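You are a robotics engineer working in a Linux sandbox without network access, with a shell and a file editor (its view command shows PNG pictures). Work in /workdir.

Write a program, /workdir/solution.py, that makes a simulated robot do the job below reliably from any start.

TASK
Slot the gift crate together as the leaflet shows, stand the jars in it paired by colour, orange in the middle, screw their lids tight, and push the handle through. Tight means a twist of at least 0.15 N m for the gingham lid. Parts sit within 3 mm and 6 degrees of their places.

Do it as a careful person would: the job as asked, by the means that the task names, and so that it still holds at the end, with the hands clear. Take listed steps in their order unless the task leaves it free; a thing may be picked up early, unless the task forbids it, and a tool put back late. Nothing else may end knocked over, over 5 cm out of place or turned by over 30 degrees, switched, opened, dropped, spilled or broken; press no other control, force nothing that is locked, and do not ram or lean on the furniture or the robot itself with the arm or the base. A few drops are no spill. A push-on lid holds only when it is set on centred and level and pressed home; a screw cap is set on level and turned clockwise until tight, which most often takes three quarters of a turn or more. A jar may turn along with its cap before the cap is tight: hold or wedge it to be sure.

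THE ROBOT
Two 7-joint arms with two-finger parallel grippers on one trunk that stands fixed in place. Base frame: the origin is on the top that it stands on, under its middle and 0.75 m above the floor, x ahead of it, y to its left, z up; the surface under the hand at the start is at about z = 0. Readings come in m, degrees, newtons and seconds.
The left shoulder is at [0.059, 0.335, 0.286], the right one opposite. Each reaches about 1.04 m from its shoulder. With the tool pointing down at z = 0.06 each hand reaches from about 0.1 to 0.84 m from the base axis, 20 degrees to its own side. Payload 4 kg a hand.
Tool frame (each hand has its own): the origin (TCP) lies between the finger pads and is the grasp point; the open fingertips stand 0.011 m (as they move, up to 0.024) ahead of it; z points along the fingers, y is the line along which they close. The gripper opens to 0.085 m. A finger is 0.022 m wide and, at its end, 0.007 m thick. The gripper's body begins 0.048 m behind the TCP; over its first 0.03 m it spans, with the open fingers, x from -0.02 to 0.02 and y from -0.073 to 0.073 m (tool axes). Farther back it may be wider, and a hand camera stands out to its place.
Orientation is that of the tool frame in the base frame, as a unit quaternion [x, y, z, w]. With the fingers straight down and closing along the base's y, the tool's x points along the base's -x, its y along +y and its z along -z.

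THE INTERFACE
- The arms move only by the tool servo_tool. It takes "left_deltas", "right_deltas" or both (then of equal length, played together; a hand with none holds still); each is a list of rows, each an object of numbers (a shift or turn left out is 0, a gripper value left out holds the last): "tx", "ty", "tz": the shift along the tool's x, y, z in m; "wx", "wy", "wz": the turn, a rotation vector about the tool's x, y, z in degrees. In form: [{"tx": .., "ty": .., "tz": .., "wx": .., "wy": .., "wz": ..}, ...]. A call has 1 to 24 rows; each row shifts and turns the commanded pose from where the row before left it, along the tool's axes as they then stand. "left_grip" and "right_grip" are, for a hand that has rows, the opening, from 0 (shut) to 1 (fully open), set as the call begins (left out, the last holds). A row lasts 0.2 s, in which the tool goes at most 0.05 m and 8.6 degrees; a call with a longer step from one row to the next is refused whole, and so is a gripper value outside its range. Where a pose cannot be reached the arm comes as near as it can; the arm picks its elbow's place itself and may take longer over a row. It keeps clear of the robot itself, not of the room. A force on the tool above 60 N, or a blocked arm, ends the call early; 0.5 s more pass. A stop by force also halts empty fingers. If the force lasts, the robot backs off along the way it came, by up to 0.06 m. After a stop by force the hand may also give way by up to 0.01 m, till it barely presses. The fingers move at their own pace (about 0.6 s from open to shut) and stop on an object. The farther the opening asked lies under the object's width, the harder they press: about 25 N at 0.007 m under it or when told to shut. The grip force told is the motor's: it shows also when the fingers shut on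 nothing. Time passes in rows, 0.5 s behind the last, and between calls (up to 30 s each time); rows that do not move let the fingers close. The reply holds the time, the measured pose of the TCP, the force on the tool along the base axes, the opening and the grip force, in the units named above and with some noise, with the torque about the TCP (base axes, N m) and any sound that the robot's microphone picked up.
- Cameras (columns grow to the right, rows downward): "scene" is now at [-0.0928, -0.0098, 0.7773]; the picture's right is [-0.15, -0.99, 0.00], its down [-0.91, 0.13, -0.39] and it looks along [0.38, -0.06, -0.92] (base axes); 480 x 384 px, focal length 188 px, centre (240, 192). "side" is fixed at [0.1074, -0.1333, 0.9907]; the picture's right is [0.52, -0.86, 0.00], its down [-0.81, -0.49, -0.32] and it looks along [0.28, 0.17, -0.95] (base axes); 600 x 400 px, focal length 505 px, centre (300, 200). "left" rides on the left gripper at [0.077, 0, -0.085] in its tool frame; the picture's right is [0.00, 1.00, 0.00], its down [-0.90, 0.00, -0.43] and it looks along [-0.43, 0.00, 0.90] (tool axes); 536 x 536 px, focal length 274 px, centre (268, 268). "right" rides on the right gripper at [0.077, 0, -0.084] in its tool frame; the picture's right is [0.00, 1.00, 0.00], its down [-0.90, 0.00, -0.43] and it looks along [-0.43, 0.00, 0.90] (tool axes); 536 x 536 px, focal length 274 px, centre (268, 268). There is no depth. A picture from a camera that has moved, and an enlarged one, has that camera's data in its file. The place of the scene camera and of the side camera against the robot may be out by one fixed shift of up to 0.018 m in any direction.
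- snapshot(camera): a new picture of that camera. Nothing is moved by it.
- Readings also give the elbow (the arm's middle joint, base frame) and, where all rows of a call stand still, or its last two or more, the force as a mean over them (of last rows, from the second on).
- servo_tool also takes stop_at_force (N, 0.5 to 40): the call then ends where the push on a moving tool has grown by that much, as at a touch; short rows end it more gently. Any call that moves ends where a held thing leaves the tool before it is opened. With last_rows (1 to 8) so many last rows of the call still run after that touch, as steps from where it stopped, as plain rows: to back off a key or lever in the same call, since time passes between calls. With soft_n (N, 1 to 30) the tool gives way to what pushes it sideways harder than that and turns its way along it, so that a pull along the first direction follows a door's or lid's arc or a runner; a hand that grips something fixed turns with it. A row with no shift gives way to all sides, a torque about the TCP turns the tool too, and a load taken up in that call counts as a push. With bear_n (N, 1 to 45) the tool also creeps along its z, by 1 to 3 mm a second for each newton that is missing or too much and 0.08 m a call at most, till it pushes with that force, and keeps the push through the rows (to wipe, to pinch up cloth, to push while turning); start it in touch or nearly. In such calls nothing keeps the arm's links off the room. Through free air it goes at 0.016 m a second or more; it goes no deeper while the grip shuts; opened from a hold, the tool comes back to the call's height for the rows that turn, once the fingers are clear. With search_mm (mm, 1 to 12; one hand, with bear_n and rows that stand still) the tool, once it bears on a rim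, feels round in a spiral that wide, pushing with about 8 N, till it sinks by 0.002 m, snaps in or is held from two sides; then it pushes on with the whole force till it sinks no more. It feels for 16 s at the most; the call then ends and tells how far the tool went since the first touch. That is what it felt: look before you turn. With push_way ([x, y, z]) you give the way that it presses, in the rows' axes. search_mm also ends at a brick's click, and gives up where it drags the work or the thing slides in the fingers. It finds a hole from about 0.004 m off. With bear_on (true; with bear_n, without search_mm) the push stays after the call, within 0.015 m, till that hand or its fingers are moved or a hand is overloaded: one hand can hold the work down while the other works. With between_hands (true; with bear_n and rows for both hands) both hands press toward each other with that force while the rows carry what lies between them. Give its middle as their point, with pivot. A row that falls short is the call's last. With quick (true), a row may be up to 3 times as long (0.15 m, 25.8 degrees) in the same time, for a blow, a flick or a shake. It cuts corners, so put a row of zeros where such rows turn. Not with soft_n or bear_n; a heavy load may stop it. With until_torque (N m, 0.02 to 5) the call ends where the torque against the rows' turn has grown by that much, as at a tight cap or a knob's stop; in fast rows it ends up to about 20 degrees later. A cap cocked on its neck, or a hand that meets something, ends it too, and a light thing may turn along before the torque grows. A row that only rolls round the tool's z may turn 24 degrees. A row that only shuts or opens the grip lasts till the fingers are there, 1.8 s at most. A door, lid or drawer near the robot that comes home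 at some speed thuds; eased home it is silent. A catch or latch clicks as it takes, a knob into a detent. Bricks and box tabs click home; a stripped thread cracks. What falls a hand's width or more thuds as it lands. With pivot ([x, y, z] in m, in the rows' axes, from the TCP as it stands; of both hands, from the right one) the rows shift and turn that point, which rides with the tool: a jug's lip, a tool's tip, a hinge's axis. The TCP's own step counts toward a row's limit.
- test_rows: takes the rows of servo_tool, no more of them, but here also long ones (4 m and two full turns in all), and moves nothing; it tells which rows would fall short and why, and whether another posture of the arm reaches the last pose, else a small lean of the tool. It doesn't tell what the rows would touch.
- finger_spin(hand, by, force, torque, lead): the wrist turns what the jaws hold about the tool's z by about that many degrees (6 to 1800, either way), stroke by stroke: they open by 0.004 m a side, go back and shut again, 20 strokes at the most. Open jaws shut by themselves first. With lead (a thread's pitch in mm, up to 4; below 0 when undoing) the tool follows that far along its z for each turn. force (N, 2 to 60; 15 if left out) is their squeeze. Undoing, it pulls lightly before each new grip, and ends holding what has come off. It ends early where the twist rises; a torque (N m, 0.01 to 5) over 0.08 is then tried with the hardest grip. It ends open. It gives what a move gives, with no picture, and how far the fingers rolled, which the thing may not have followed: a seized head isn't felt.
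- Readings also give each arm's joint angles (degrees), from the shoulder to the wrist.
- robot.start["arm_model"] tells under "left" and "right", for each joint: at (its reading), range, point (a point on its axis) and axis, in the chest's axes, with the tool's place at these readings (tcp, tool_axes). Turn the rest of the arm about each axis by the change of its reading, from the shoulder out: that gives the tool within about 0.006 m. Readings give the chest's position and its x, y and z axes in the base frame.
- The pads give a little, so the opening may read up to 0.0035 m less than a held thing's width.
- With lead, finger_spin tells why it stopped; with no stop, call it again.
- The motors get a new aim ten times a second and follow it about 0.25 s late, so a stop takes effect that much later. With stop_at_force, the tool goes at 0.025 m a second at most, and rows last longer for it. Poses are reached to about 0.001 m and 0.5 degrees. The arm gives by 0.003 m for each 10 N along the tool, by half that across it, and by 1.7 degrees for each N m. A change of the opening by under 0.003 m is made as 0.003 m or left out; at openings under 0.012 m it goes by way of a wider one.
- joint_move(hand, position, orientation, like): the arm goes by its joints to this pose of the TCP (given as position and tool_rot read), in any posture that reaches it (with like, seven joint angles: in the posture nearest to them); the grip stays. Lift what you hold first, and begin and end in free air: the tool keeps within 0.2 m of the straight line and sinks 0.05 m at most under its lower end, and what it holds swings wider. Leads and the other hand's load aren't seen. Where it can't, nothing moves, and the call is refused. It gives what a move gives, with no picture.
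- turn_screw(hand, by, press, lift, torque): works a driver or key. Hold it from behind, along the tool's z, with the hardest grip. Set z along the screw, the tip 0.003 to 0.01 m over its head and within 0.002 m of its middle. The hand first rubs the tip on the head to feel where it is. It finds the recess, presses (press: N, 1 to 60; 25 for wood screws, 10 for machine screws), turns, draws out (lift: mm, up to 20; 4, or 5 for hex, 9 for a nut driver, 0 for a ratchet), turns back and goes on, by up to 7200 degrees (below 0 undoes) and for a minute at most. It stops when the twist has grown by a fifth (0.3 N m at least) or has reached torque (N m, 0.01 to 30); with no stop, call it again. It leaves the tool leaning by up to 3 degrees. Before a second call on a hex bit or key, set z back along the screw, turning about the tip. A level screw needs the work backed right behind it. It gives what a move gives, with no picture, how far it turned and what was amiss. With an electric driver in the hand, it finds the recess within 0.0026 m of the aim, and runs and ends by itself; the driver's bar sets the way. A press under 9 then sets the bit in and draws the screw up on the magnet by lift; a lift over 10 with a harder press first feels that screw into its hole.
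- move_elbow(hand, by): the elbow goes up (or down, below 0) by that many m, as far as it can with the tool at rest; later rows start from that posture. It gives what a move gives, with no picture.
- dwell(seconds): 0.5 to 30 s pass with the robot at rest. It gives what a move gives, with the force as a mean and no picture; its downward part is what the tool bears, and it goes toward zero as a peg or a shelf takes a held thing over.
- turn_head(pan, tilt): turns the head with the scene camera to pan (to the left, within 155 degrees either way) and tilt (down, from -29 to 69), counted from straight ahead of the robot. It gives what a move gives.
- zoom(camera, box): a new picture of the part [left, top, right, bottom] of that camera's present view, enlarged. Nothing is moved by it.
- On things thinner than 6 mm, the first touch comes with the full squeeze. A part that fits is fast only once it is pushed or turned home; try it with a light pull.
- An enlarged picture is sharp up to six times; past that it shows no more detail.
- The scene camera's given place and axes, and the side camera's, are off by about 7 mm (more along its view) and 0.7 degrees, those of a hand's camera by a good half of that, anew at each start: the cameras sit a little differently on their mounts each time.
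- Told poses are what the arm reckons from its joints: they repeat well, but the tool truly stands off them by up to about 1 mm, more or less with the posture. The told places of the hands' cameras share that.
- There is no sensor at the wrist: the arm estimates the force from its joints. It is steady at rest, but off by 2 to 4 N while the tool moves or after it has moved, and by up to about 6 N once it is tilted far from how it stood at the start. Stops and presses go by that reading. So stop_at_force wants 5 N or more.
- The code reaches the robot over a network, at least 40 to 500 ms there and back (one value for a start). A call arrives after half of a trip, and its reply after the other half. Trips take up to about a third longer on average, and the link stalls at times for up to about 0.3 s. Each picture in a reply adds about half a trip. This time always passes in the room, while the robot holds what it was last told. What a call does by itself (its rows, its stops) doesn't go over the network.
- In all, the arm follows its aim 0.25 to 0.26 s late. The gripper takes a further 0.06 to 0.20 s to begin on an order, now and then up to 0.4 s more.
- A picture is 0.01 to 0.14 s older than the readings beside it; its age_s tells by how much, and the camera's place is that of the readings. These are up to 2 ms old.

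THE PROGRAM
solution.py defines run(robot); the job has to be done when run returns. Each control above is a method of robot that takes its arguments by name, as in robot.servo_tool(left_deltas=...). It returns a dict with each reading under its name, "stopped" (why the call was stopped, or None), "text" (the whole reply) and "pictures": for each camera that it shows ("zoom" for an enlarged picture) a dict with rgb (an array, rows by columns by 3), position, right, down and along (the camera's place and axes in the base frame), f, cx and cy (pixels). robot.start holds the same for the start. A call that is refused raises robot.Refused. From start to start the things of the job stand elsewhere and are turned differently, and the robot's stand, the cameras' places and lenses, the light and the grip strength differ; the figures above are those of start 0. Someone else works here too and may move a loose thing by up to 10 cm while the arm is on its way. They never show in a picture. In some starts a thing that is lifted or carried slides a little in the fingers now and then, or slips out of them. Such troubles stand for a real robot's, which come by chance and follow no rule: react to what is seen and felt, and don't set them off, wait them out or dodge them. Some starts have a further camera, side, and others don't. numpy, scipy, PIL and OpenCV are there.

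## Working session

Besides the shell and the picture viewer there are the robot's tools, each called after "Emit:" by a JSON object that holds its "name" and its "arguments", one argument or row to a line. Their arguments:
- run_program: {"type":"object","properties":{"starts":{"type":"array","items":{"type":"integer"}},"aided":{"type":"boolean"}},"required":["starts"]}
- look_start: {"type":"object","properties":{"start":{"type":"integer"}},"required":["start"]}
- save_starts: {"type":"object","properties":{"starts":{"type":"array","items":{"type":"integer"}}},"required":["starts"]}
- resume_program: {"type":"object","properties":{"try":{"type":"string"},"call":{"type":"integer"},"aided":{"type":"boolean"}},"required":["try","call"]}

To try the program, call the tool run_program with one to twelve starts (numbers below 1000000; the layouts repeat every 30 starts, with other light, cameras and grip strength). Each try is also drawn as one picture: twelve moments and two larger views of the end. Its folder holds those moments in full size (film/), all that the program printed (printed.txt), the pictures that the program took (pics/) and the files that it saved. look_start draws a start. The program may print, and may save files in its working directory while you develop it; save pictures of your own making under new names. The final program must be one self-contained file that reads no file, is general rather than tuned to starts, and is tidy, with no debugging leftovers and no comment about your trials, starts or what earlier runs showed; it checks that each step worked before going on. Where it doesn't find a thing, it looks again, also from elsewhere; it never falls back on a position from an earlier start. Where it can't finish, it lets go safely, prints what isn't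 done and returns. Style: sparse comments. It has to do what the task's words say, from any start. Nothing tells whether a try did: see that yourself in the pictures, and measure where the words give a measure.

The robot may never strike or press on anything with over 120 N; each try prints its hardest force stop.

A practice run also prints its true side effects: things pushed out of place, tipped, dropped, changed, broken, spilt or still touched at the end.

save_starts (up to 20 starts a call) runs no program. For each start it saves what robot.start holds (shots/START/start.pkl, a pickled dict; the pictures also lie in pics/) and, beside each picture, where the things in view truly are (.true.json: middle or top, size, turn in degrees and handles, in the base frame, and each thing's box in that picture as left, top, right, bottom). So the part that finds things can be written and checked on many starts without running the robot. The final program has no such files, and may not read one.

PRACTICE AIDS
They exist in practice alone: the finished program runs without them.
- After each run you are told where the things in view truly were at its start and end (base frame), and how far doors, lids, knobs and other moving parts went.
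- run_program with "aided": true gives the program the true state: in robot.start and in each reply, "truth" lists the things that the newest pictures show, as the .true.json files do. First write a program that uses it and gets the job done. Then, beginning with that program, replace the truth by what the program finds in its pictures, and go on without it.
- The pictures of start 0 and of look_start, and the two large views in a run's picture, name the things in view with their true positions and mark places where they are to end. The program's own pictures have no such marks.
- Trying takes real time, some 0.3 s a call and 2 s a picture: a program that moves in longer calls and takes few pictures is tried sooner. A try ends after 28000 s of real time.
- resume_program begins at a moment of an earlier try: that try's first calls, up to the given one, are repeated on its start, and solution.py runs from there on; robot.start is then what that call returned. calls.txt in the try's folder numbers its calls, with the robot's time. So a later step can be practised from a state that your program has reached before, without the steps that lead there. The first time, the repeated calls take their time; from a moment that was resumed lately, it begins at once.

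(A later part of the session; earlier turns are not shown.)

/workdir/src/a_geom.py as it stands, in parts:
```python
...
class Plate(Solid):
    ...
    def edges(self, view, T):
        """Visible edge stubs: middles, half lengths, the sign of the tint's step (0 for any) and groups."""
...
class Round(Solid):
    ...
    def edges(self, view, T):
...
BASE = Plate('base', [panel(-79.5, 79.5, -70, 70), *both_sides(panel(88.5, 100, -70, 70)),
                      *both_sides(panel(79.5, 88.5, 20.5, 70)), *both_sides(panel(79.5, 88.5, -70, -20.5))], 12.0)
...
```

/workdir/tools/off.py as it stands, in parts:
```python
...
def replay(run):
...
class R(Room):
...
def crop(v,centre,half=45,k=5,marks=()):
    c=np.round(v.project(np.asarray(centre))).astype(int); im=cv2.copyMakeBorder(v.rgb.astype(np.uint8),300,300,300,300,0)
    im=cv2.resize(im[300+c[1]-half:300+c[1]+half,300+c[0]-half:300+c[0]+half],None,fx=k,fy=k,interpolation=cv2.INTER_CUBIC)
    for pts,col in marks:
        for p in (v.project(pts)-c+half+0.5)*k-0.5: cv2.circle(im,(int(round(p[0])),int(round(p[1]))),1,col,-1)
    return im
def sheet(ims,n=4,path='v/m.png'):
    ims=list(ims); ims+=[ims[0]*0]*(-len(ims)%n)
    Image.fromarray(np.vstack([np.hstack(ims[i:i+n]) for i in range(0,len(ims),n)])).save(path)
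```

Emit:
{"name": "run_program", "arguments": {
  "starts": [0,1,7,13,14],
  "aided": true
}}

```text
start 0: the program ran to its end; ended at 255 s after 134 calls; force stops 0; side effects: none; picture: runs/027_start0/film.png
truly, at the start (base frame, m): crate end middle [0.348, 0.22, 0.072], turned -90.0 degrees; crate side middle [0.515, 0.27, 0.028], turned -90.0 degrees; short divider middle [0.21, 0.05, 0.015], turned -120.0 degrees; crate end middle [0.292, 0.22, 0.072], turned -90.0 degrees; crate side middle [0.463, 0.27, 0.028], turned -90.0 degrees; short divider middle [0.568, -0.056, 0.004], turned -87.0 degrees; long divider middle [0.224, 0.283, 0.009], turned -76.0 degrees; little cherry jam jar middle [0.513, -0.17, 0.035], turned -90.0 degrees; little cherry jam jar middle [0.437, -0.25, 0.035], turned -90.0 degrees; little apricot jam jar middle [0.513, -0.25, 0.035], turned -90.0 degrees; little apricot jam jar middle [0.437, -0.33, 0.035], turned -90.0 degrees; little grape jam jar middle [0.513, -0.33, 0.035], turned -90.0 degrees; little grape jam jar middle [0.437, -0.17, 0.035], turned -90.0 degrees; crate handle middle [0.515, 0.0, 0.023], turned 0.0 degrees; gingham lid middle [0.361, -0.17, 0.015], turned -90.0 degrees; gingham lid middle [0.194, -0.117, 0.006], turned -24.0 degrees
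truly, at the end (base frame, m): crate end middle [0.348, 0.22, 0.072], turned -90.0 degrees; crate side middle [0.515, 0.27, 0.028], turned -90.0 degrees; short divider middle [0.21, 0.05, 0.015], turned -120.0 degrees; crate end middle [0.508, 0.087, 0.032], turned -134.0 degrees; crate side middle [0.463, 0.27, 0.028], turned -90.0 degrees; short divider middle [0.568, -0.056, 0.004], turned -87.0 degrees; long divider middle [0.224, 0.283, 0.009], turned -76.0 degrees; little cherry jam jar middle [0.513, -0.17, 0.035], turned -90.0 degrees; little cherry jam jar middle [0.437, -0.25, 0.035], turned -90.0 degrees; little apricot jam jar middle [0.513, -0.25, 0.035], turned -90.0 degrees; little apricot jam jar middle [0.437, -0.33, 0.035], turned -90.0 degrees; little grape jam jar middle [0.513, -0.33, 0.035], turned -90.0 degrees; little grape jam jar middle [0.437, -0.17, 0.035], turned -90.0 degrees; crate handle middle [0.514, 0.0, 0.023], turned -179.0 degrees; gingham lid middle [0.361, -0.17, 0.015], turned -90.0 degrees; gingham lid middle [0.194, -0.117, 0.006], turned -24.0 degrees
end: the end catches
end: the left arm was stopped: out of reach
end: the left arm was stopped: out of reach
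end: the left arm was stopped: out of reach
end: the left arm was stopped: out of reach
end: the left arm was stopped: out of reach
end: the left arm was stopped: out of reach
Stopped: the end would not go in
Not done: end, end, side, side, long divider, short divider, short divider, cherry jar, cherry jar, apricot jar, apricot jar, grape jar, grape jar, cherry lid, cherry lid, apricot lid, apricot lid, grape lid, grape lid, handle

start 1: the program ran to its end; ended at 1412 s after 664 calls; force stops 0; side effects: none; picture: runs/027_start1/film.png
truly, at the start (base frame, m): crate end middle [0.348, 0.22, 0.072], turned -90.0 degrees; crate side middle [0.515, 0.27, 0.028], turned -90.0 degrees; short divider middle [0.455, 0.07, 0.024], turned -90.0 degrees; crate end middle [0.292, 0.22, 0.072], turned -90.0 degrees; crate side middle [0.463, 0.27, 0.028], turned -90.0 degrees; short divider middle [0.455, -0.07, 0.024], turned -90.0 degrees; long divider middle [0.408, 0.27, 0.024], turned -90.0 degrees; little cherry jam jar middle [0.513, -0.17, 0.035], turned -90.0 degrees; little cherry jam jar middle [0.437, -0.25, 0.035], turned -90.0 degrees; little apricot jam jar middle [0.513, -0.25, 0.035], turned -90.0 degrees; little apricot jam jar middle [0.437, -0.33, 0.035], turned -90.0 degrees; little grape jam jar middle [0.57, -0.338, 0.031], turned -118.0 degrees; little grape jam jar middle [0.437, -0.17, 0.035], turned -90.0 degrees; crate handle middle [0.515, 0.0, 0.023], turned 0.0 degrees; gingham lid middle [0.361, -0.17, 0.015], turned -90.0 degrees; gingham lid middle [0.185, -0.085, 0.006], turned -119.0 degrees
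truly, at the end (base frame, m): crate end middle [0.346, 0.077, 0.073], turned 178.0 degrees; crate side middle [0.399, -0.009, 0.04], turned -92.0 degrees; short divider middle [0.341, -0.036, 0.036], turned -2.0 degrees; crate end middle [0.341, -0.092, 0.073], turned -2.0 degrees; crate side middle [0.287, -0.006, 0.04], turned -92.0 degrees; short divider middle [0.339, 0.02, 0.054], turned 177.0 degrees; long divider middle [0.341, -0.008, 0.036], turned -90.0 degrees; little cherry jam jar middle [0.513, -0.17, 0.035], turned -90.0 degrees; little cherry jam jar middle [0.437, -0.25, 0.035], turned -90.0 degrees; little apricot jam jar middle [0.513, -0.25, 0.035], turned -90.0 degrees; little apricot jam jar middle [0.437, -0.33, 0.035], turned -90.0 degrees; little grape jam jar middle [0.57, -0.338, 0.031], turned -118.0 degrees; little grape jam jar middle [0.437, -0.17, 0.035], turned -90.0 degrees; crate handle middle [0.515, 0.0, 0.023], turned 0.0 degrees; gingham lid middle [0.361, -0.17, 0.015], turned -90.0 degrees; gingham lid middle [0.185, -0.085, 0.006], turned -119.0 degrees
short divider: the short divider is not in its place
short divider: the short divider slipped out
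short divider: no short divider is to be found
short divider: no short divider is to be found
short divider: no short divider is to be found
short divider: no short divider is to be found
short divider: the short divider is not where it was
Stopped: the short divider would not go in
Not done: short divider, cherry jar, cherry jar, apricot jar, apricot jar, grape jar, grape jar, cherry lid, cherry lid, apricot lid, apricot lid, grape lid, grape lid, handle

start 7: the program ran to its end; ended at 561 s after 346 calls; force stops 0; side effects: none; picture: runs/027_start7/film.png
truly, at the start (base frame, m): crate end middle [0.348, 0.22, 0.072], turned -90.0 degrees; crate side middle [0.515, 0.27, 0.028], turned -90.0 degrees; short divider middle [0.455, 0.07, 0.024], turned -90.0 degrees; crate end middle [0.292, 0.22, 0.072], turned -90.0 degrees; crate side middle [0.463, 0.27, 0.028], turned -90.0 degrees; short divider middle [0.455, -0.07, 0.024], turned -90.0 degrees; long divider middle [0.408, 0.27, 0.024], turned -90.0 degrees; little cherry jam jar middle [0.513, -0.162, 0.035], turned -33.0 degrees; little cherry jam jar middle [0.453, -0.226, 0.035], turned 0.0 degrees; little apricot jam jar middle [0.513, -0.25, 0.035], turned -90.0 degrees; little apricot jam jar middle [0.437, -0.33, 0.035], turned -90.0 degrees; little grape jam jar middle [0.577, -0.329, 0.03], turned -165.0 degrees; little grape jam jar middle [0.437, -0.17, 0.035], turned -90.0 degrees; crate handle middle [0.515, 0.0, 0.023], turned 0.0 degrees; gingham lid middle [0.361, -0.17, 0.015], turned -90.0 degrees; gingham lid middle [0.242, -0.194, 0.012], turned -113.0 degrees
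truly, at the end (base frame, m): crate end middle [0.337, -0.09, 0.073], turned 179.0 degrees; crate side middle [0.395, -0.008, 0.04], turned -91.0 degrees; short divider middle [0.455, 0.07, 0.024], turned -90.0 degrees; crate end middle [0.341, 0.078, 0.073], turned 179.0 degrees; crate side middle [0.282, -0.005, 0.04], turned -91.0 degrees; short divider middle [0.346, -0.138, 0.019], turned -179.0 degrees; long divider middle [0.348, -0.007, 0.036], turned -91.0 degrees; little cherry jam jar middle [0.513, -0.162, 0.035], turned -33.0 degrees; little cherry jam jar middle [0.453, -0.226, 0.035], turned 0.0 degrees; little apricot jam jar middle [0.513, -0.25, 0.035], turned -90.0 degrees; little apricot jam jar middle [0.437, -0.33, 0.035], turned -90.0 degrees; little grape jam jar middle [0.577, -0.329, 0.03], turned -165.0 degrees; little grape jam jar middle [0.437, -0.17, 0.035], turned -90.0 degrees; crate handle middle [0.515, 0.0, 0.023], turned 0.0 degrees; gingham lid middle [0.362, -0.17, 0.015], turned -90.0 degrees; gingham lid middle [0.242, -0.194, 0.012], turned -113.0 degrees
short divider: the short divider is not in its place
short divider: the short divider catches
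short divider: the right arm was stopped: out of reach
short divider: the right arm was stopped: out of reach
short divider: the right arm was stopped: out of reach
short divider: the short divider catches
short divider: the short divider catches
Stopped: the short divider would not go in
Not done: short divider, short divider, cherry jar, cherry jar, apricot jar, apricot jar, grape jar, grape jar, cherry lid, cherry lid, apricot lid, apricot lid, grape lid, grape lid, handle

start 13: the program ran to its end; ended at 992 s after 612 calls; force stops 0; side effects: none; picture: runs/027_start13/film.png
truly, at the start (base frame, m): crate end middle [0.348, 0.22, 0.072], turned -90.0 degrees; crate side middle [0.515, 0.27, 0.028], turned -90.0 degrees; short divider middle [0.489, 0.098, 0.013], turned 74.0 degrees; crate end middle [0.292, 0.22, 0.072], turned -90.0 degrees; crate side middle [0.463, 0.27, 0.028], turned -90.0 degrees; short divider middle [0.566, -0.028, 0.004], turned -89.0 degrees; long divider middle [0.408, 0.27, 0.024], turned -90.0 degrees; little cherry jam jar middle [0.531, -0.182, 0.035], turned 145.0 degrees; little cherry jam jar middle [0.437, -0.25, 0.035], turned -90.0 degrees; little apricot jam jar middle [0.513, -0.25, 0.035], turned -90.0 degrees; little apricot jam jar middle [0.437, -0.33, 0.035], turned -90.0 degrees; little grape jam jar middle [0.616, -0.339, 0.026], turned -100.0 degrees; little grape jam jar middle [0.437, -0.17, 0.035], turned -90.0 degrees; crate handle middle [0.515, 0.0, 0.023], turned 0.0 degrees; gingham lid middle [0.361, -0.17, 0.015], turned -90.0 degrees; gingham lid middle [0.244, -0.169, 0.013], turned 164.0 degrees
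truly, at the end (base frame, m): crate end middle [0.384, -0.088, 0.073], turned 12.0 degrees; crate side middle [0.422, 0.006, 0.04], turned -78.0 degrees; short divider middle [0.36, 0.021, 0.036], turned 8.0 degrees; crate end middle [0.35, 0.077, 0.073], turned -168.0 degrees; crate side middle [0.312, -0.017, 0.04], turned -78.0 degrees; short divider middle [0.373, -0.033, 0.036], turned 9.0 degrees; long divider middle [0.367, -0.006, 0.036], turned -77.0 degrees; little cherry jam jar middle [0.326, 0.045, 0.047], turned -168.0 degrees; little cherry jam jar middle [0.382, 0.054, 0.047], turned -63.0 degrees; little apricot jam jar middle [0.339, -0.012, 0.047], turned -169.0 degrees; little apricot jam jar middle [0.395, -0.003, 0.047], turned -171.0 degrees; little grape jam jar middle [0.408, -0.055, 0.047], turned 12.0 degrees; little grape jam jar middle [0.351, -0.066, 0.047], turned -78.0 degrees; crate handle middle [0.515, 0.0, 0.023], turned 0.0 degrees; gingham lid middle [0.361, -0.17, 0.015], turned -90.0 degrees; gingham lid middle [0.244, -0.169, 0.012], turned 164.0 degrees
side: the side is not in its place
side: the side is not in its place
cherry lid: the lid is not between the fingers
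cherry lid: no room to turn the lid
cherry lid: no room to turn the lid
cherry lid: no room to turn the lid
cherry lid: no room to turn the lid
cherry lid: no room to turn the lid
cherry lid: no room to turn the lid
Stopped: the cherry lid would not go in
Not done: cherry lid, cherry lid, apricot lid, apricot lid, grape lid, grape lid, handle

start 14: the program ran to its end; ended at 473 s after 258 calls; force stops 0; side effects: gc cross1 is still touched; picture: runs/027_start14/film.png
truly, at the start (base frame, m): crate end middle [0.248, 0.22, 0.072], turned -90.0 degrees; crate side middle [0.415, 0.27, 0.028], turned -90.0 degrees; short divider middle [0.355, 0.07, 0.024], turned -90.0 degrees; crate end middle [0.192, 0.22, 0.072], turned -90.0 degrees; crate side middle [0.363, 0.27, 0.028], turned -90.0 degrees; short divider middle [0.355, -0.07, 0.024], turned -90.0 degrees; long divider middle [0.308, 0.27, 0.024], turned -90.0 degrees; little cherry jam jar middle [0.413, -0.17, 0.035], turned -90.0 degrees; little cherry jam jar middle [0.337, -0.25, 0.035], turned -90.0 degrees; little apricot jam jar middle [0.413, -0.25, 0.035], turned -90.0 degrees; little apricot jam jar middle [0.337, -0.33, 0.035], turned -90.0 degrees; little grape jam jar middle [0.497, -0.323, 0.026], turned 175.0 degrees; little grape jam jar middle [0.337, -0.17, 0.035], turned -90.0 degrees; crate handle middle [0.415, 0.0, 0.023], turned 0.0 degrees; gingham lid middle [0.261, -0.17, 0.015], turned -90.0 degrees; gingham lid middle [0.177, -0.183, 0.015], turned -58.0 degrees
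truly, at the end (base frame, m): crate end middle [0.257, -0.086, 0.073], turned 3.0 degrees; crate side middle [0.197, -0.005, 0.04], turned -88.0 degrees; short divider middle [0.431, -0.393, 0.297], turned 70.0 degrees; crate end middle [0.25, 0.082, 0.073], turned -177.0 degrees; crate side middle [0.31, 0.0, 0.04], turned -87.0 degrees; short divider middle [0.355, -0.07, 0.024], turned -90.0 degrees; long divider middle [0.256, -0.003, 0.036], turned 93.0 degrees; little cherry jam jar middle [0.413, -0.17, 0.035], turned -90.0 degrees; little cherry jam jar middle [0.337, -0.25, 0.035], turned -90.0 degrees; little apricot jam jar middle [0.413, -0.25, 0.035], turned -90.0 degrees; little apricot jam jar middle [0.337, -0.33, 0.035], turned -90.0 degrees; little grape jam jar middle [0.497, -0.323, 0.026], turned 175.0 degrees; little grape jam jar middle [0.337, -0.17, 0.035], turned -90.0 degrees; crate handle middle [0.415, 0.0, 0.023], turned 0.0 degrees; gingham lid middle [0.261, -0.17, 0.015], turned -90.0 degrees; gingham lid middle [0.177, -0.183, 0.015], turned -58.0 degrees
short divider: the short divider is not in its place
short divider: the short divider catches
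Stopped: it found no way there; nothing moved
Not done: short divider, short divider, cherry jar, cherry jar, apricot jar, apricot jar, grape jar, grape jar, cherry lid, cherry lid, apricot lid, apricot lid, grape lid, grape lid, handle
```

```bash
cd /workdir; cut -c1-190 runs/027_start0/log.txt | grep -v "^[0-9]* [0-9]* stock" | head -60
```

```text
14 28 calibrated left 0.9362 [0.3395 0.0004 0.0148] [-0.0006  0.0016 -0.007 ]
35 66 calibrated right 0.9493 [0.3401 0.0005 0.015 ] [ 0.0025 -0.002  -0.0048]
45 83 === step 0 end real 136
45 83 plan end 1.564 (left [ 0.2905  0.2224  0.1324 89.1124  0.0014 -0.0099] 0.022)
49 120 seen end err [-0.6  0.2 -0.6] true [0.292 0.22  0.072] yaw 89.1/-90.0 tilt 0.2/0
49 120 plan end 1.564 (left [ 0.2915  0.2201  0.1331 89.0953  0.1802  0.0336] 0.022)
52 123 seen end err [-0.3  0.1  0.7] true [0.292 0.22  0.072] yaw 89.1/-90.0 tilt 0.3/0
52 123 plan end 1.565 (left [ 0.2919  0.2198  0.1344 89.1442  0.2629  0.1252] 0.022)
56 129 grip end 0.008 0.008
60 135 held before end err [-0.6  0.6  1. ] true [ 0.342 -0.084  0.14 ] yaw -180.0/0.0 tilt 0.3/1
60 135 held 0.85 end err [-0.2  0.5  0.4] true [ 0.342 -0.084  0.14 ] yaw 179.8/0.0 tilt 0.6/1
60 135 crate 0.9499 [340.8   0.8  -0.1] y-0.81
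62 137 held before end err [-0.6  0.5  0.5] true [ 0.34  -0.084  0.1  ] yaw 179.3/0.0 tilt 0.2/0
62 137 held 0.87 end err [0.2 0.5 0.2] true [ 0.34  -0.084  0.1  ] yaw 179.2/0.0 tilt 1.0/0
62 137 crate 0.9695 [340.7   0.6  -0.3] y-0.84
64 140   .. stopped in row 6 (left hand): the force on the tool changed by as much as was asked; the commanded p  
64 140 lowered 0 0 0.01096
64 140 lowered end err [ 0.6  0.4 -0.4] true [ 0.339 -0.084  0.084] yaw 179.2/0.0 tilt 0.2/1
67 142 held before end err [ 0.7 -0.1 -0.4] true [ 0.339 -0.083  0.101] yaw 179.2/0.0 tilt 0.2/1
67 142 held 0.83 end err [ 0.6 -0.1  0. ] true [ 0.339 -0.083  0.101] yaw 179.2/0.0 tilt 0.7/1
67 142 crate 0.9688 [340.7   0.6  -0.1] y-0.93
69 145   .. stopped in row 6 (left hand): the force on the tool changed by as much as was asked; the commanded p  
69 145 lowered 0 0 0.01094
69 145 lowered end err [ 0.2 -0.1 -0.3] true [ 0.339 -0.084  0.084] yaw 179.2/-1.0 tilt 0.2/2
72 147 held before end err [ 1.3  0.  -0.1] true [ 0.338 -0.083  0.101] yaw 179.2/-1.0 tilt 0.4/2
72 147 held 0.84 end err [1.3 0.1 0.3] true [ 0.338 -0.083  0.101] yaw 179.1/-1.0 tilt 0.6/2
72 147 crate 0.9678 [340.7   0.8  -0.1] y-0.89
74 150   .. stopped in row 6 (left hand): the force on the tool changed by as much as was asked; the commanded p  
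74 150 lowered 1.5 0 0.0109
74 150 lowered end err [ 0.9 -0.2  0.7] true [ 0.34  -0.084  0.083] yaw 179.2/-1.0 tilt 0.1/2
77 152 held before end err [0.6 0.5 0.2] true [ 0.339 -0.084  0.101] yaw 179.1/0.0 tilt 0.1/2
77 152 held 0.81 end err [0.6 0.6 0.5] true [ 0.339 -0.084  0.101] yaw 179.1/0.0 tilt 0.1/2
77 152 crate 0.9654 [340.8   0.7  -0.2] y-0.85
79 155   .. stopped in row 6 (left hand): the force on the tool changed by as much as was asked; the commanded p  
79 155 lowered -1.5 0 0.01156
79 155 lowered end err [0.8 0.2 1.2] true [ 0.337 -0.084  0.083] yaw 179.1/-1.0 tilt 0.1/2
82 158 held before end err [1.3 0.1 0.3] true [ 0.338 -0.083  0.1  ] yaw 179.1/0.0 tilt 0.4/2
82 158 held 0.82 end err [1.2 0.2 0.3] true [ 0.338 -0.083  0.1  ] yaw 179.1/0.0 tilt 0.5/2
82 158 crate 0.9627 [340.8   0.8  -0.2] y-0.87
84 161   .. stopped in row 6 (left hand): the force on the tool changed by as much as was asked; the commanded p  
84 161 lowered 0 1.5 0.01156
84 161 lowered end err [ 0.5 -0.4  1.2] true [ 0.339 -0.083  0.083] yaw 179.1/-1.0 tilt 0.4/2
87 163 held before end err [1.3 0.3 0.6] true [ 0.338 -0.084  0.1  ] yaw 179.1/0.0 tilt 0.2/2
87 163 held 0.81 end err [1.1 0.4 0.9] true [ 0.338 -0.084  0.1  ] yaw 179.0/0.0 tilt 0.5/2
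87 163 crate 0.9694 [340.8   0.6  -0.3] y-0.85
89 166   .. stopped in row 6 (left hand): the force on the tool changed by as much as was asked; the commanded p  
89 166 lowered 0 -1.5 0.01159
89 166 lowered end err [ 0.6 -0.3  1.2] true [ 0.339 -0.085  0.083] yaw 178.9/0.0 tilt 0.3/3
90 167 TROUBLE the end catches
95 178 crate 0.9571 [340.4   0.4  -0.3] y0.21
96 182   .. out of reach  (left hand out of reach, approached as far as the arm can: row 15 (row 15: the arm would meet the other arm; short by 0.017 m and 3.0 degrees))
98 185   .. out of reach  (left hand out of reach, approached as far as the arm can: row 3 (row 3: the arm would meet the other arm; short by 0.025 m and 5.0 degrees))
98 185 TROUBLE the left arm was stopped: out of reach
101 191 crate 0.9538 [340.2   0.2  -0.4] y0.16
102 195   .. out of reach  (left hand out of reach, approached as far as the arm can: row 14 (row 14: the arm would meet the other arm; short by 0.005 m and 1.0 degrees))
104 197   .. out of reach  (left hand out of reach, approached as far as the arm can: row 3 (row 3: the arm would meet the other arm; short by 0.028 m and 5.0 degrees))
104 197 TROUBLE the left arm was stopped: out of reach
107 203 crate 0.9522 [340.    0.6   0.1] y0.22
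108 206   .. out of reach  (left hand out of reach, approached as far as the arm can: row 13 (row 13: the arm would meet the other arm; short by 0.007 m and 1.0 degrees))
110 209   .. out of reach  (left hand out of reach, approached as far as the arm can: row 3 (row 3: the arm would meet the other arm; short by 0.027 m and 5.0 degrees))
```

View /workdir/runs/027_start0/film.png

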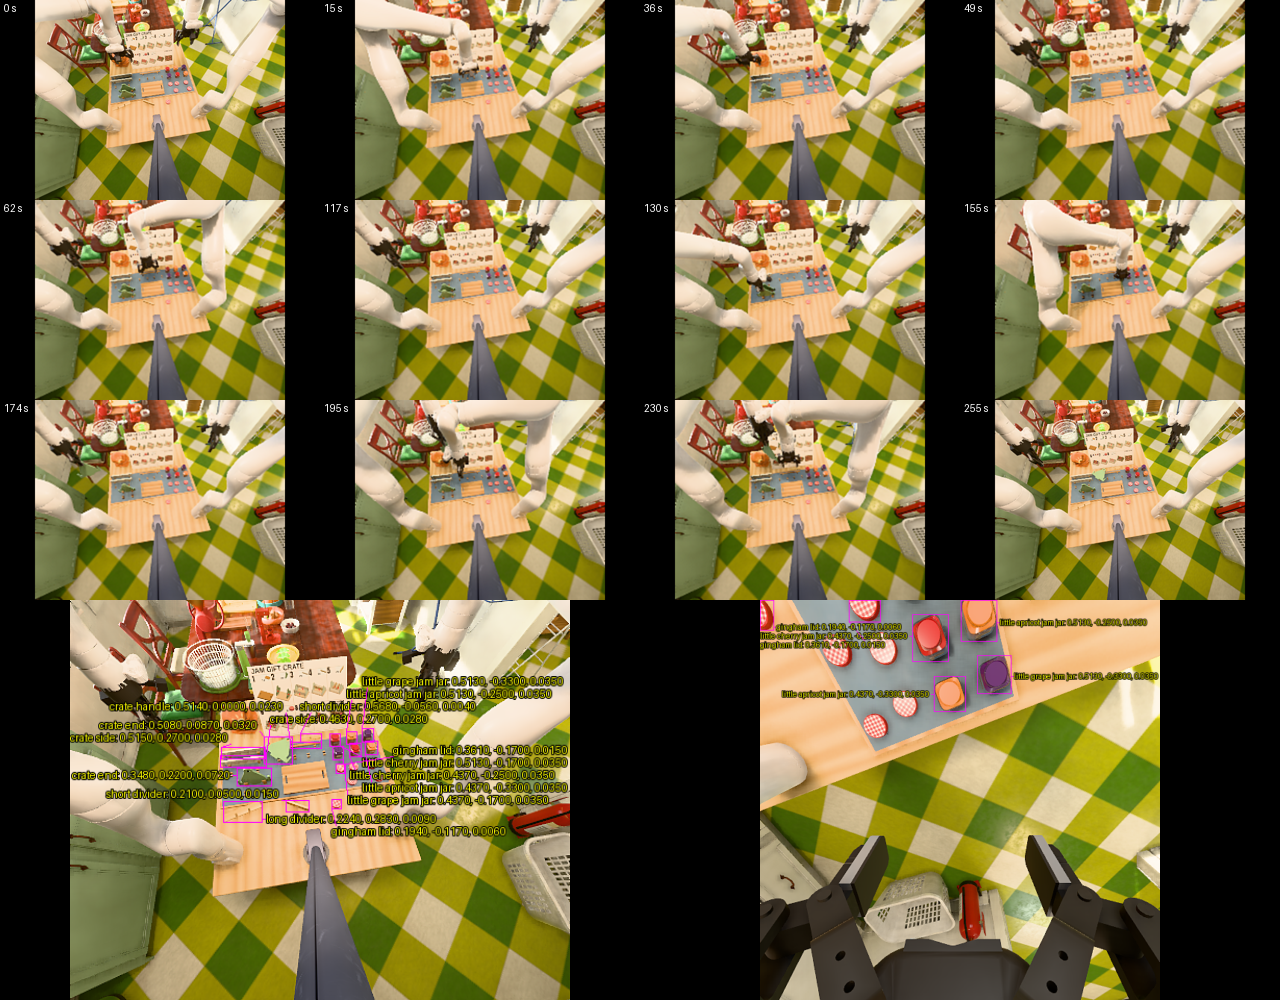

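```bash
cd /workdir; cat > tools/t2.py <<'E'
from off import *
views=replay('runs/027_start0')
ims=[]
for v in views:
    if v.call in (60,62,72,95):
        room=R(v.info['things'])
        base=room.things[0]
        pts=BASE.edges(v,base.T)[0]
        ims.append(crop(v,[0.34,-0.06,0.02],130,3,[(pts,(0,0,255))]))
sheet(ims,2)
E
python3 tools/t2.py
```

```text
(no output)
```

View /workdir/v/m.png

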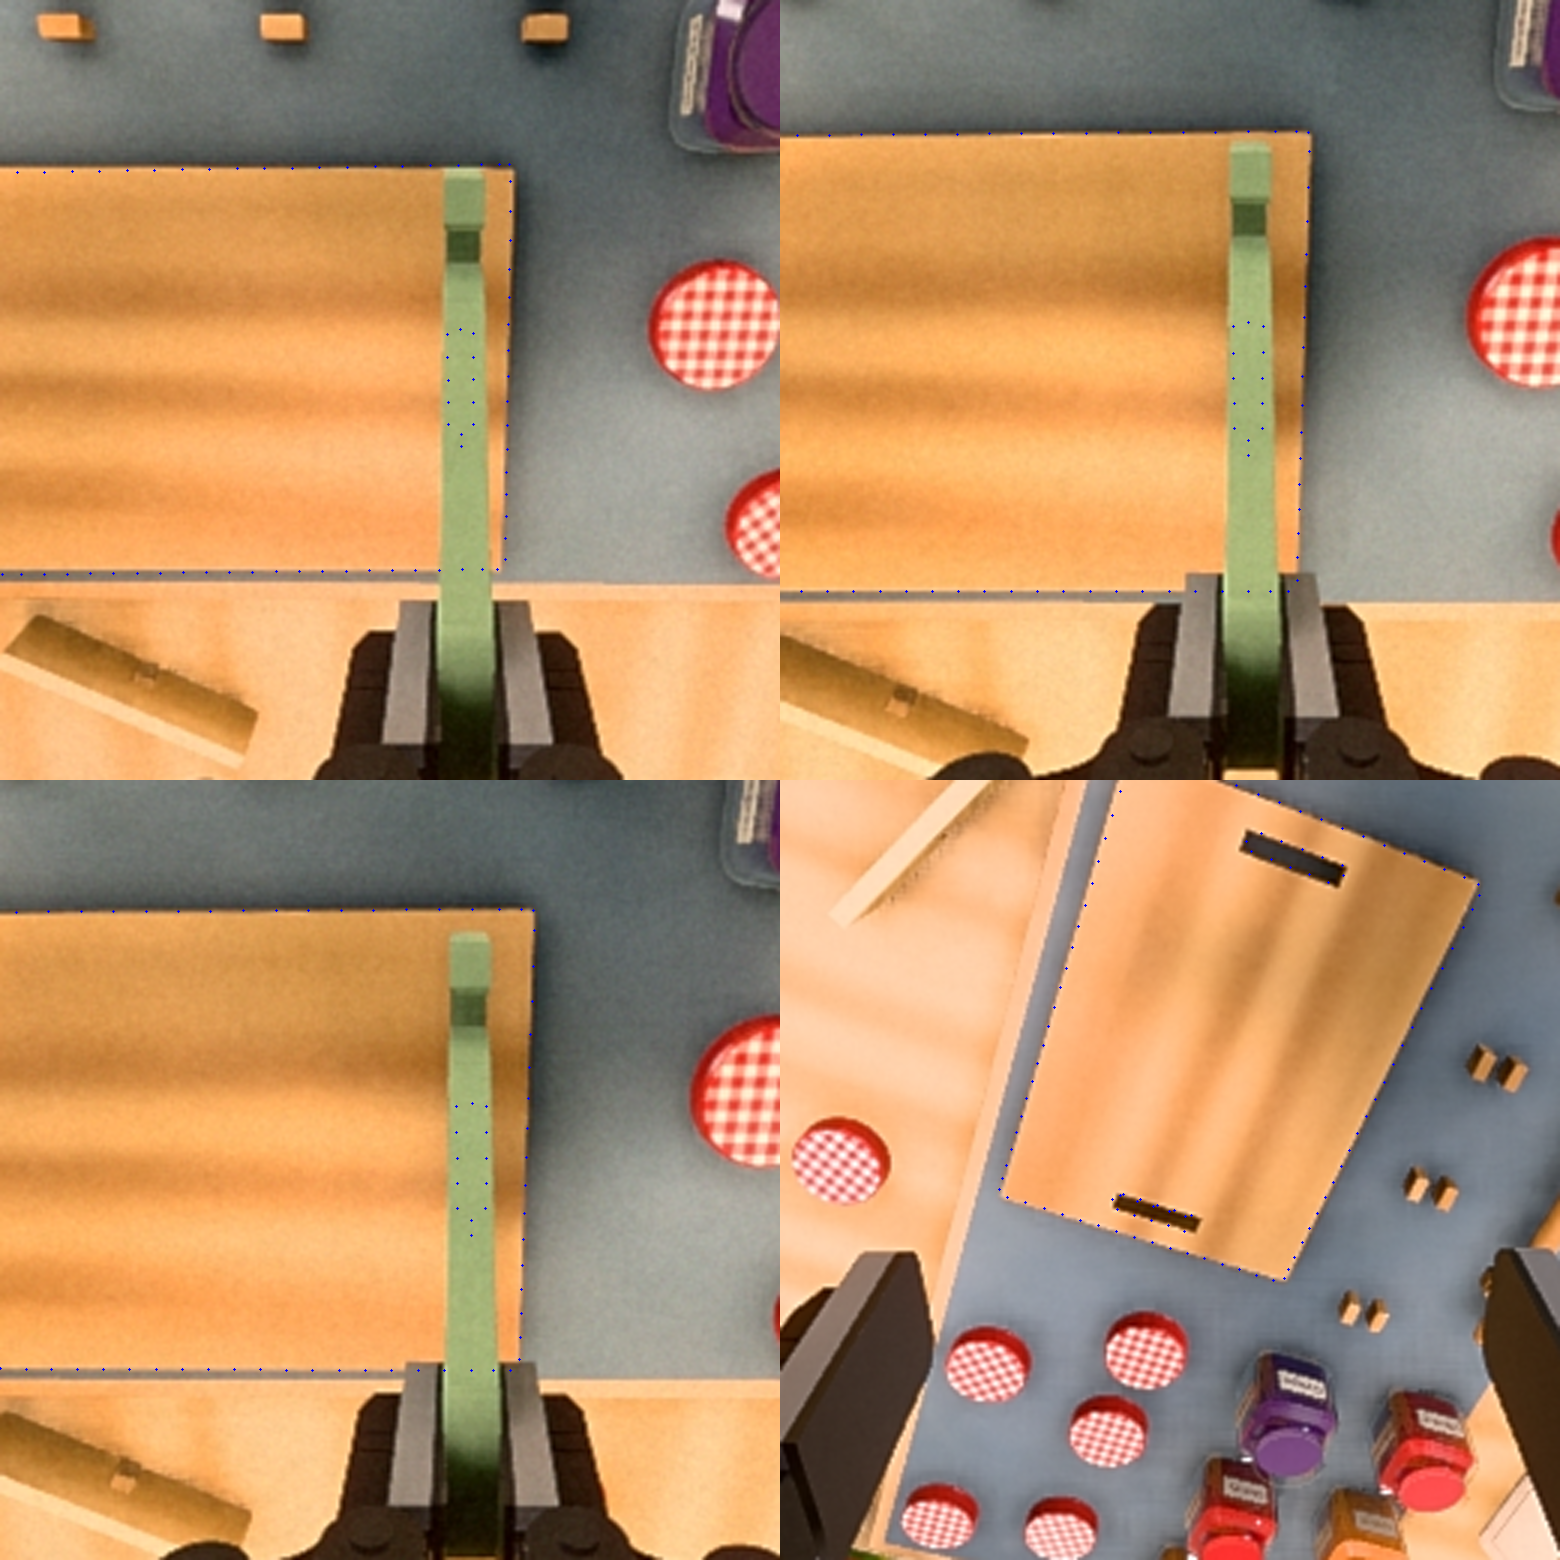

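```bash
cd /workdir; for s in 1 7 14; do echo "#### $s"; grep -a "calibrated\|TROUBLE\|=== step" runs/027_start$s/log.txt | cut -c1-100 | head -11; done; echo; awk '/=== step 4/,/TROUBLE/' runs/027_start7/log.txt | grep -v "held before\|plan\|stopped in" | cut -c1-150
```

```text
#### 1
14 30 calibrated left 0.9395 [0.3397 0.0002 0.015 ] [-0.0011  0.0023 -0.0029]
35 71 calibrated right 0.8388 [0.3412 0.0009 0.0149] [-0.0062 -0.0008  0.004 ]
45 90 === step 0 end real 128
68 155 === step 1 end real 158
90 185 === step 2 side real 179
112 222 === step 3 side real 204
134 258 === step 4 long divider real 224
157 295 === step 5 short divider real 247
189 348 === step 6 short divider real 285
216 397 TROUBLE the short divider is not in its place
246 452 TROUBLE the short divider slipped out
#### 7
14 28 calibrated left 0.9718 [ 0.3395 -0.0006  0.0148] [ 0.0067  0.0019 -0.0025]
35 64 calibrated right 0.9312 [ 0.3393 -0.0009  0.0151] [-0.0018 -0.0024 -0.0024]
45 81 === step 0 end real 117
68 140 === step 1 end real 144
92 171 === step 2 side real 167
114 204 === step 3 side real 187
140 241 === step 4 long divider real 209
163 274 === step 5 short divider real 230
193 329 TROUBLE the short divider is not in its place
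243 398 TROUBLE the short divider catches
251 415 TROUBLE the right arm was stopped: out of reach
#### 14
14 30 calibrated left 0.8541 [0.2405 0.0008 0.0148] [-0.     -0.0038 -0.0041]
35 71 calibrated right 0.8872 [0.2402 0.0011 0.0145] [-0.0027  0.0021 -0.0022]
45 89 === step 0 end real 116
70 156 === step 1 end real 146
92 187 === step 2 side real 167
118 233 === step 3 side real 198
142 272 === step 4 long divider real 220
167 315 === step 5 short divider real 246
199 368 TROUBLE the short divider is not in its place
251 462 TROUBLE the short divider catches

140 241 === step 4 long divider real 209
143 246 seen long divider err [-0.4 -0.7  0.2] true [0.408 0.27  0.024] yaw 89.5/-90.0 tilt 0.3/0
146 249 seen long divider err [ 0.1 -1.3  2.4] true [0.408 0.27  0.024] yaw 89.7/-90.0 tilt 0.7/0
150 255 grip long divider 0.008 0.008
154 261 held 0.72 long divider err [ 0.9 -1.2  2.2] true [0.339 0.001 0.126] yaw 124.4/-56.0 tilt 1.2/1
154 261 crate 0.8996 [339.9  -0.4   0.1] y-0.56
156 263 held 0.72 long divider err [ 1.  -1.1  1.9] true [0.339 0.001 0.086] yaw 124.3/-56.0 tilt 0.2/2
156 263 crate 0.8593 [340.3  -0.5   0.1] y-0.53
159 271 lowered 0 0 0.002007
159 271 lowered long divider err [ 0.  -0.7  2.1] true [0.341 0.    0.036] yaw 89.6/-90.0 tilt 0.7/1
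163 274 crate 0.8612 [340.    0.3   0.2] y-0.58
163 274 placed 0.87 long divider err [-0.3 -0.   0.4] true [0.341 0.    0.036] yaw 89.3/-90.0 tilt 0.5/0
163 274 placed [ 0.6859 -0.2676  0.201 ] (0.0007631 0.4886)
163 274 === step 5 short divider real 230
168 286 seen short divider err [-1.  -1.2 -0.1] true [ 0.455 -0.07   0.024] yaw 90.3/-90.0 tilt 0.9/0
171 291 seen short divider err [-0.8 -0.8 -0.7] true [ 0.455 -0.07   0.024] yaw 90.1/-90.0 tilt 0.3/0
175 298 grip short divider 0.008 0.008
179 305 held 0.83 short divider err [-0.5 -0.6 -0.4] true [ 0.34  -0.027  0.127] yaw 179.2/-1.0 tilt 0.2/0
179 305 crate 0.8549 [339.8  -0.4  -0.4] y0.04
181 307 held 0.85 short divider err [-0.7 -0.4 -0.2] true [ 0.339 -0.028  0.086] yaw -179.7/0.0 tilt 0.0/0
181 307 crate 0.8443 [339.6  -0.5  -0.5] y0.00
183 311 lowered 0 0 0.0002271
183 311 lowered short divider err [ 0.1 -0.4 -0.2] true [ 0.34  -0.028  0.036] yaw -179.7/0.0 tilt 0.1/0
187 314 crate 0.8742 [340.   -0.2  -0.4] y0.01
187 314 placed 0.80 short divider err [-1.2 -0.7  2.8] true [ 0.34  -0.028  0.036] yaw -179.8/0.0 tilt 3.0/0
187 314 placed [-1.0239 -0.545   3.226 ] (0.003428 3.246)
190 322 crate 0.8186 [339.4  -0.2  -0.2] y0.03
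190 322 placed 0.75 short divider err [0.1 0.6 0.3] true [ 0.34  -0.028  0.036] yaw -179.8/0.0 tilt 5.8/0
190 322 placed [0.5354 0.7976 0.4947] (0.001081 5.826)
193 329 crate 0.8412 [339.5  -0.6  -0.2] y-0.03
193 329 placed 0.63 short divider err [-0.6  0.5  1.3] true [ 0.34  -0.028  0.036] yaw -179.7/0.0 tilt 6.0/0
193 329 placed [-0.1094  1.064   1.3864] (0.001751 6.062)
193 329 TROUBLE the short divider is not in its place
```

```bash
cd /workdir; awk '/TROUBLE/{n++} n==1' runs/027_start7/log.txt | grep -v "held before\|stopped in" | cut -c1-150 | head -24; echo; echo "### 13";  awk '/=== step 2/,/=== step 4/' runs/027_start13/log.txt | grep -v "held before\|plan\|stopped in\|seen" | cut -c1-150
```

```text
193 329 TROUBLE the short divider is not in its place
198 336 crate 0.8562 [339.5  -0.4   0.8] y0.07
198 336 plan short divider 17.42 (right [   0.375    -0.0302    0.0644 -178.5306    5.4017   25.3666] 0.022)
202 343 seen short divider err [0.  1.  0.2] true [ 0.34  -0.028  0.036] yaw 180.0/0.0 tilt 8.6/0
202 343 plan short divider 24.43 (right [   0.3746   -0.0312    0.0645 -178.1425    8.0644   23.2415] 0.022)
205 347 seen short divider err [-0.1  1.3 -0.6] true [ 0.34  -0.028  0.036] yaw -179.5/0.0 tilt 8.6/0
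205 347 plan short divider 27.49 (right [   0.3758   -0.0305    0.062  -177.8669    7.7295   25.9435] 0.022)
209 354 grip short divider 0.0083 0.008
213 358 held 0.83 short divider err [-1.4 -0.8  0. ] true [ 0.341 -0.028  0.128] yaw -179.5/1.0 tilt 0.6/1
213 358 crate 0.6887 [352.8  -2.8  -0.1] y3.21
215 361 held 0.80 short divider err [ 0.1 -0.  -0.1] true [ 0.355 -0.031  0.086] yaw -176.7/3.0 tilt 0.3/1
215 361 crate 0.6608 [353.4  -3.   -0. ] y3.17
217 365 lowered 0 0 0.01425
217 365 lowered short divider err [-0.1 -0.1 -0.7] true [ 0.356 -0.03   0.051] yaw -176.6/3.0 tilt 0.3/1
220 368 held 0.80 short divider err [ 0.1 -0.7 -0.5] true [ 0.355 -0.03   0.087] yaw -176.7/3.0 tilt 1.1/1
220 368 crate 0.6884 [353.3  -2.9   0.2] y3.18
222 372 lowered 0 0 0.01321
222 372 lowered short divider err [-0.5  0.1 -1.6] true [ 0.356 -0.03   0.051] yaw -177.1/3.0 tilt 0.3/2
225 374 held 0.80 short divider err [-0.9 -0.1  0.2] true [ 0.355 -0.03   0.088] yaw -177.3/3.0 tilt 2.0/2
225 374 crate 0.667 [353.   -2.7   0.1] y3.11
227 378 lowered 1.5 0 0.01397
227 378 lowered short divider err [-0.2  0.4 -0.8] true [ 0.357 -0.031  0.051] yaw -176.8/3.0 tilt 0.3/0
230 380 held 0.80 short divider err [-0.2 -0.   0.8] true [ 0.356 -0.03   0.086] yaw -176.8/3.0 tilt 0.3/0
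230 380 crate 0.6346 [353.7  -2.9   0.1] y3.24

### 13
90 170 === step 2 side real 177
100 186 grip side 0.0079 0.008
104 193 held 0.77 side err [0.8 0.1 7.5] true [0.284 0.    0.12 ] yaw 88.7/-91.0 tilt 6.9/0
104 193 crate 0.9124 [340.5  -0.8  -0.2] y-0.73
106 198 held 0.82 side err [1.3 1.8 5.5] true [0.284 0.    0.082] yaw 89.1/-90.0 tilt 3.3/6
106 198 crate 0.8861 [340.2  -0.4  -0.3] y-0.76
108 201 lowered 0 0 0.02292
108 201 lowered side err [0.4 0.1 4.8] true [0.284 0.    0.058] yaw 89.2/-90.0 tilt 0.2/3
111 207 held 0.85 side err [0.8 1.  3. ] true [0.284 0.    0.085] yaw 89.2/-90.0 tilt 3.0/3
111 207 crate 0.7945 [340.4  -0.4  -0.4] y-0.85
113 212 lowered 0 0 0.003185
113 212 lowered side err [0.5 1.  2.8] true [0.284 0.    0.04 ] yaw 89.1/-90.0 tilt 0.2/0
117 215 crate 0.8636 [340.3  -0.7  -0.4] y-0.70
117 215 placed 0.87 side err [0.2 1.5 5.8] true [0.284 0.    0.04 ] yaw 89.2/-90.0 tilt 1.8/0
117 215 placed [-0.208   1.5569  6.078 ] (0.006278 1.682)
119 218 crate 0.8659 [339.7  -0.6   0.2] y-0.79
119 218 placed 0.56 side err [0.7 1.1 3.7] true [0.284 0.    0.04 ] yaw 89.2/-90.0 tilt 0.0/0
119 218 placed [1.0541 0.9865 3.5346] (0.003818 0.09713)
121 222 crate 0.8552 [339.9  -1.1   0.1] y-0.80
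121 222 placed 0.57 side err [ 0.7 -2.1  3.9] true [0.284 0.    0.04 ] yaw 89.2/-90.0 tilt 0.1/0
121 222 placed [ 0.7796 -1.7619  3.8455] (0.004301 0.1609)
121 222 TROUBLE the side is not in its place
126 232 crate 0.9219 [340.7  -0.3   0.1] y-0.80
137 251 grip side 0.0079 0.008
141 254 held 0.83 side err [-0.4  0.  -1.4] true [0.285 0.001 0.134] yaw 88.8/-91.0 tilt 1.1/0
141 254 crate 0.903 [339.4  -1.    0.5] y-0.86
143 259 held 0.85 side err [-0.5 -0.5 -1.1] true [0.284 0.001 0.092] yaw 88.8/-91.0 tilt 1.0/1
143 259 crate 0.8497 [339.2  -1.    0.5] y-0.86
145 264 lowered 0 0 -0.001273
145 264 lowered side err [-0.2  0.4 -0.8] true [0.284 0.    0.04 ] yaw 89.4/-90.0 tilt 0.1/0
149 268 crate 0.8512 [339.2  -1.1   0.3] y-0.71
149 268 placed 0.81 side err [-0.1 -0.4 -0.5] true [0.284 0.    0.04 ] yaw 89.2/-90.0 tilt 0.8/0
149 268 placed [ 0.557  -0.1206 -0.8774] (0.001046 0.7262)
149 268 === step 3 side real 238
161 287 grip side 0.0079 0.008
165 293 held 0.85 side err [1.  0.1 1. ] true [ 0.395 -0.002  0.127] yaw 88.9/-91.0 tilt 0.4/0
165 293 crate 0.8629 [340.3   0.2  -1.2] y-0.72
167 298 held 0.82 side err [1.  0.6 4.1] true [0.396 0.    0.082] yaw 88.8/-91.0 tilt 1.7/1
167 298 crate 0.8294 [340.6   0.5  -0.8] y-0.83
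169 302 lowered 0 0 0.004875
169 302 lowered side err [0.8 0.4 4. ] true [ 0.396 -0.001  0.04 ] yaw 89.0/-90.0 tilt 0.6/0
172 308 held 0.84 side err [1.4 1.1 2.3] true [ 0.395 -0.001  0.085] yaw 89.1/-90.0 tilt 0.8/0
172 308 crate 0.8936 [340.4   0.6  -0.4] y-0.85
174 313 lowered 0 0 0.002496
174 313 lowered side err [0.8 0.4 2.2] true [ 0.396 -0.001  0.04 ] yaw 89.1/-90.0 tilt 0.2/0
178 316 crate 0.875 [340.4   0.5  -0.7] y-1.01
178 316 placed 0.88 side err [0.4 0.5 4.8] true [ 0.396 -0.001  0.04 ] yaw 89.2/-90.0 tilt 2.3/0
178 316 placed [-0.0091  0.0706  5.6297] (0.00563 2.187)
180 320 crate 0.9076 [340.1   0.3  -0.3] y-0.92
180 320 placed 0.75 side err [1.  0.6 2.5] true [ 0.396 -0.001  0.04 ] yaw 89.2/-90.0 tilt 0.3/0
180 320 placed [0.9248 0.2108 2.7964] (0.002953 0.2699)
182 323 crate 0.8728 [340.1  -0.4  -0.6] y-0.77
182 323 placed 0.67 side err [1.  0.6 2.5] true [ 0.396 -0.001  0.04 ] yaw 89.2/-90.0 tilt 0.3/0
182 323 placed [0.9022 0.7356 3.1117] (0.003322 0.2979)
182 323 TROUBLE the side is not in its place
187 331 crate 0.922 [340.6  -0.6   0.1] y-0.87
198 351 grip side 0.0096 0.008
202 354 held 0.85 side err [0.  0.2 0.1] true [ 0.396 -0.001  0.131] yaw 88.7/-91.0 tilt 0.7/1
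202 354 crate 0.9041 [341.9  -0.1   0.6] y-1.49
204 359 held 0.85 side err [ 0.2 -0.8  0.2] true [ 0.398 -0.001  0.09 ] yaw 88.7/-91.0 tilt 0.3/0
204 359 crate 0.8754 [341.8  -0.2   0.3] y-1.56
206 364 lowered 0 0 0.0001598
206 364 lowered side err [0.  0.6 0.4] true [ 0.398 -0.002  0.04 ] yaw 88.2/-91.0 tilt 0.3/0
210 367 crate 0.9142 [342.   -0.2  -0. ] y-1.67
210 367 placed 0.82 side err [ 0.1 -0.8  1.1] true [ 0.398 -0.001  0.04 ] yaw 88.2/-91.0 tilt 0.5/0
210 367 placed [ 0.0893 -0.0471  1.088 ] (0.001093 0.6009)
210 367 === step 4 long divider real 296
```

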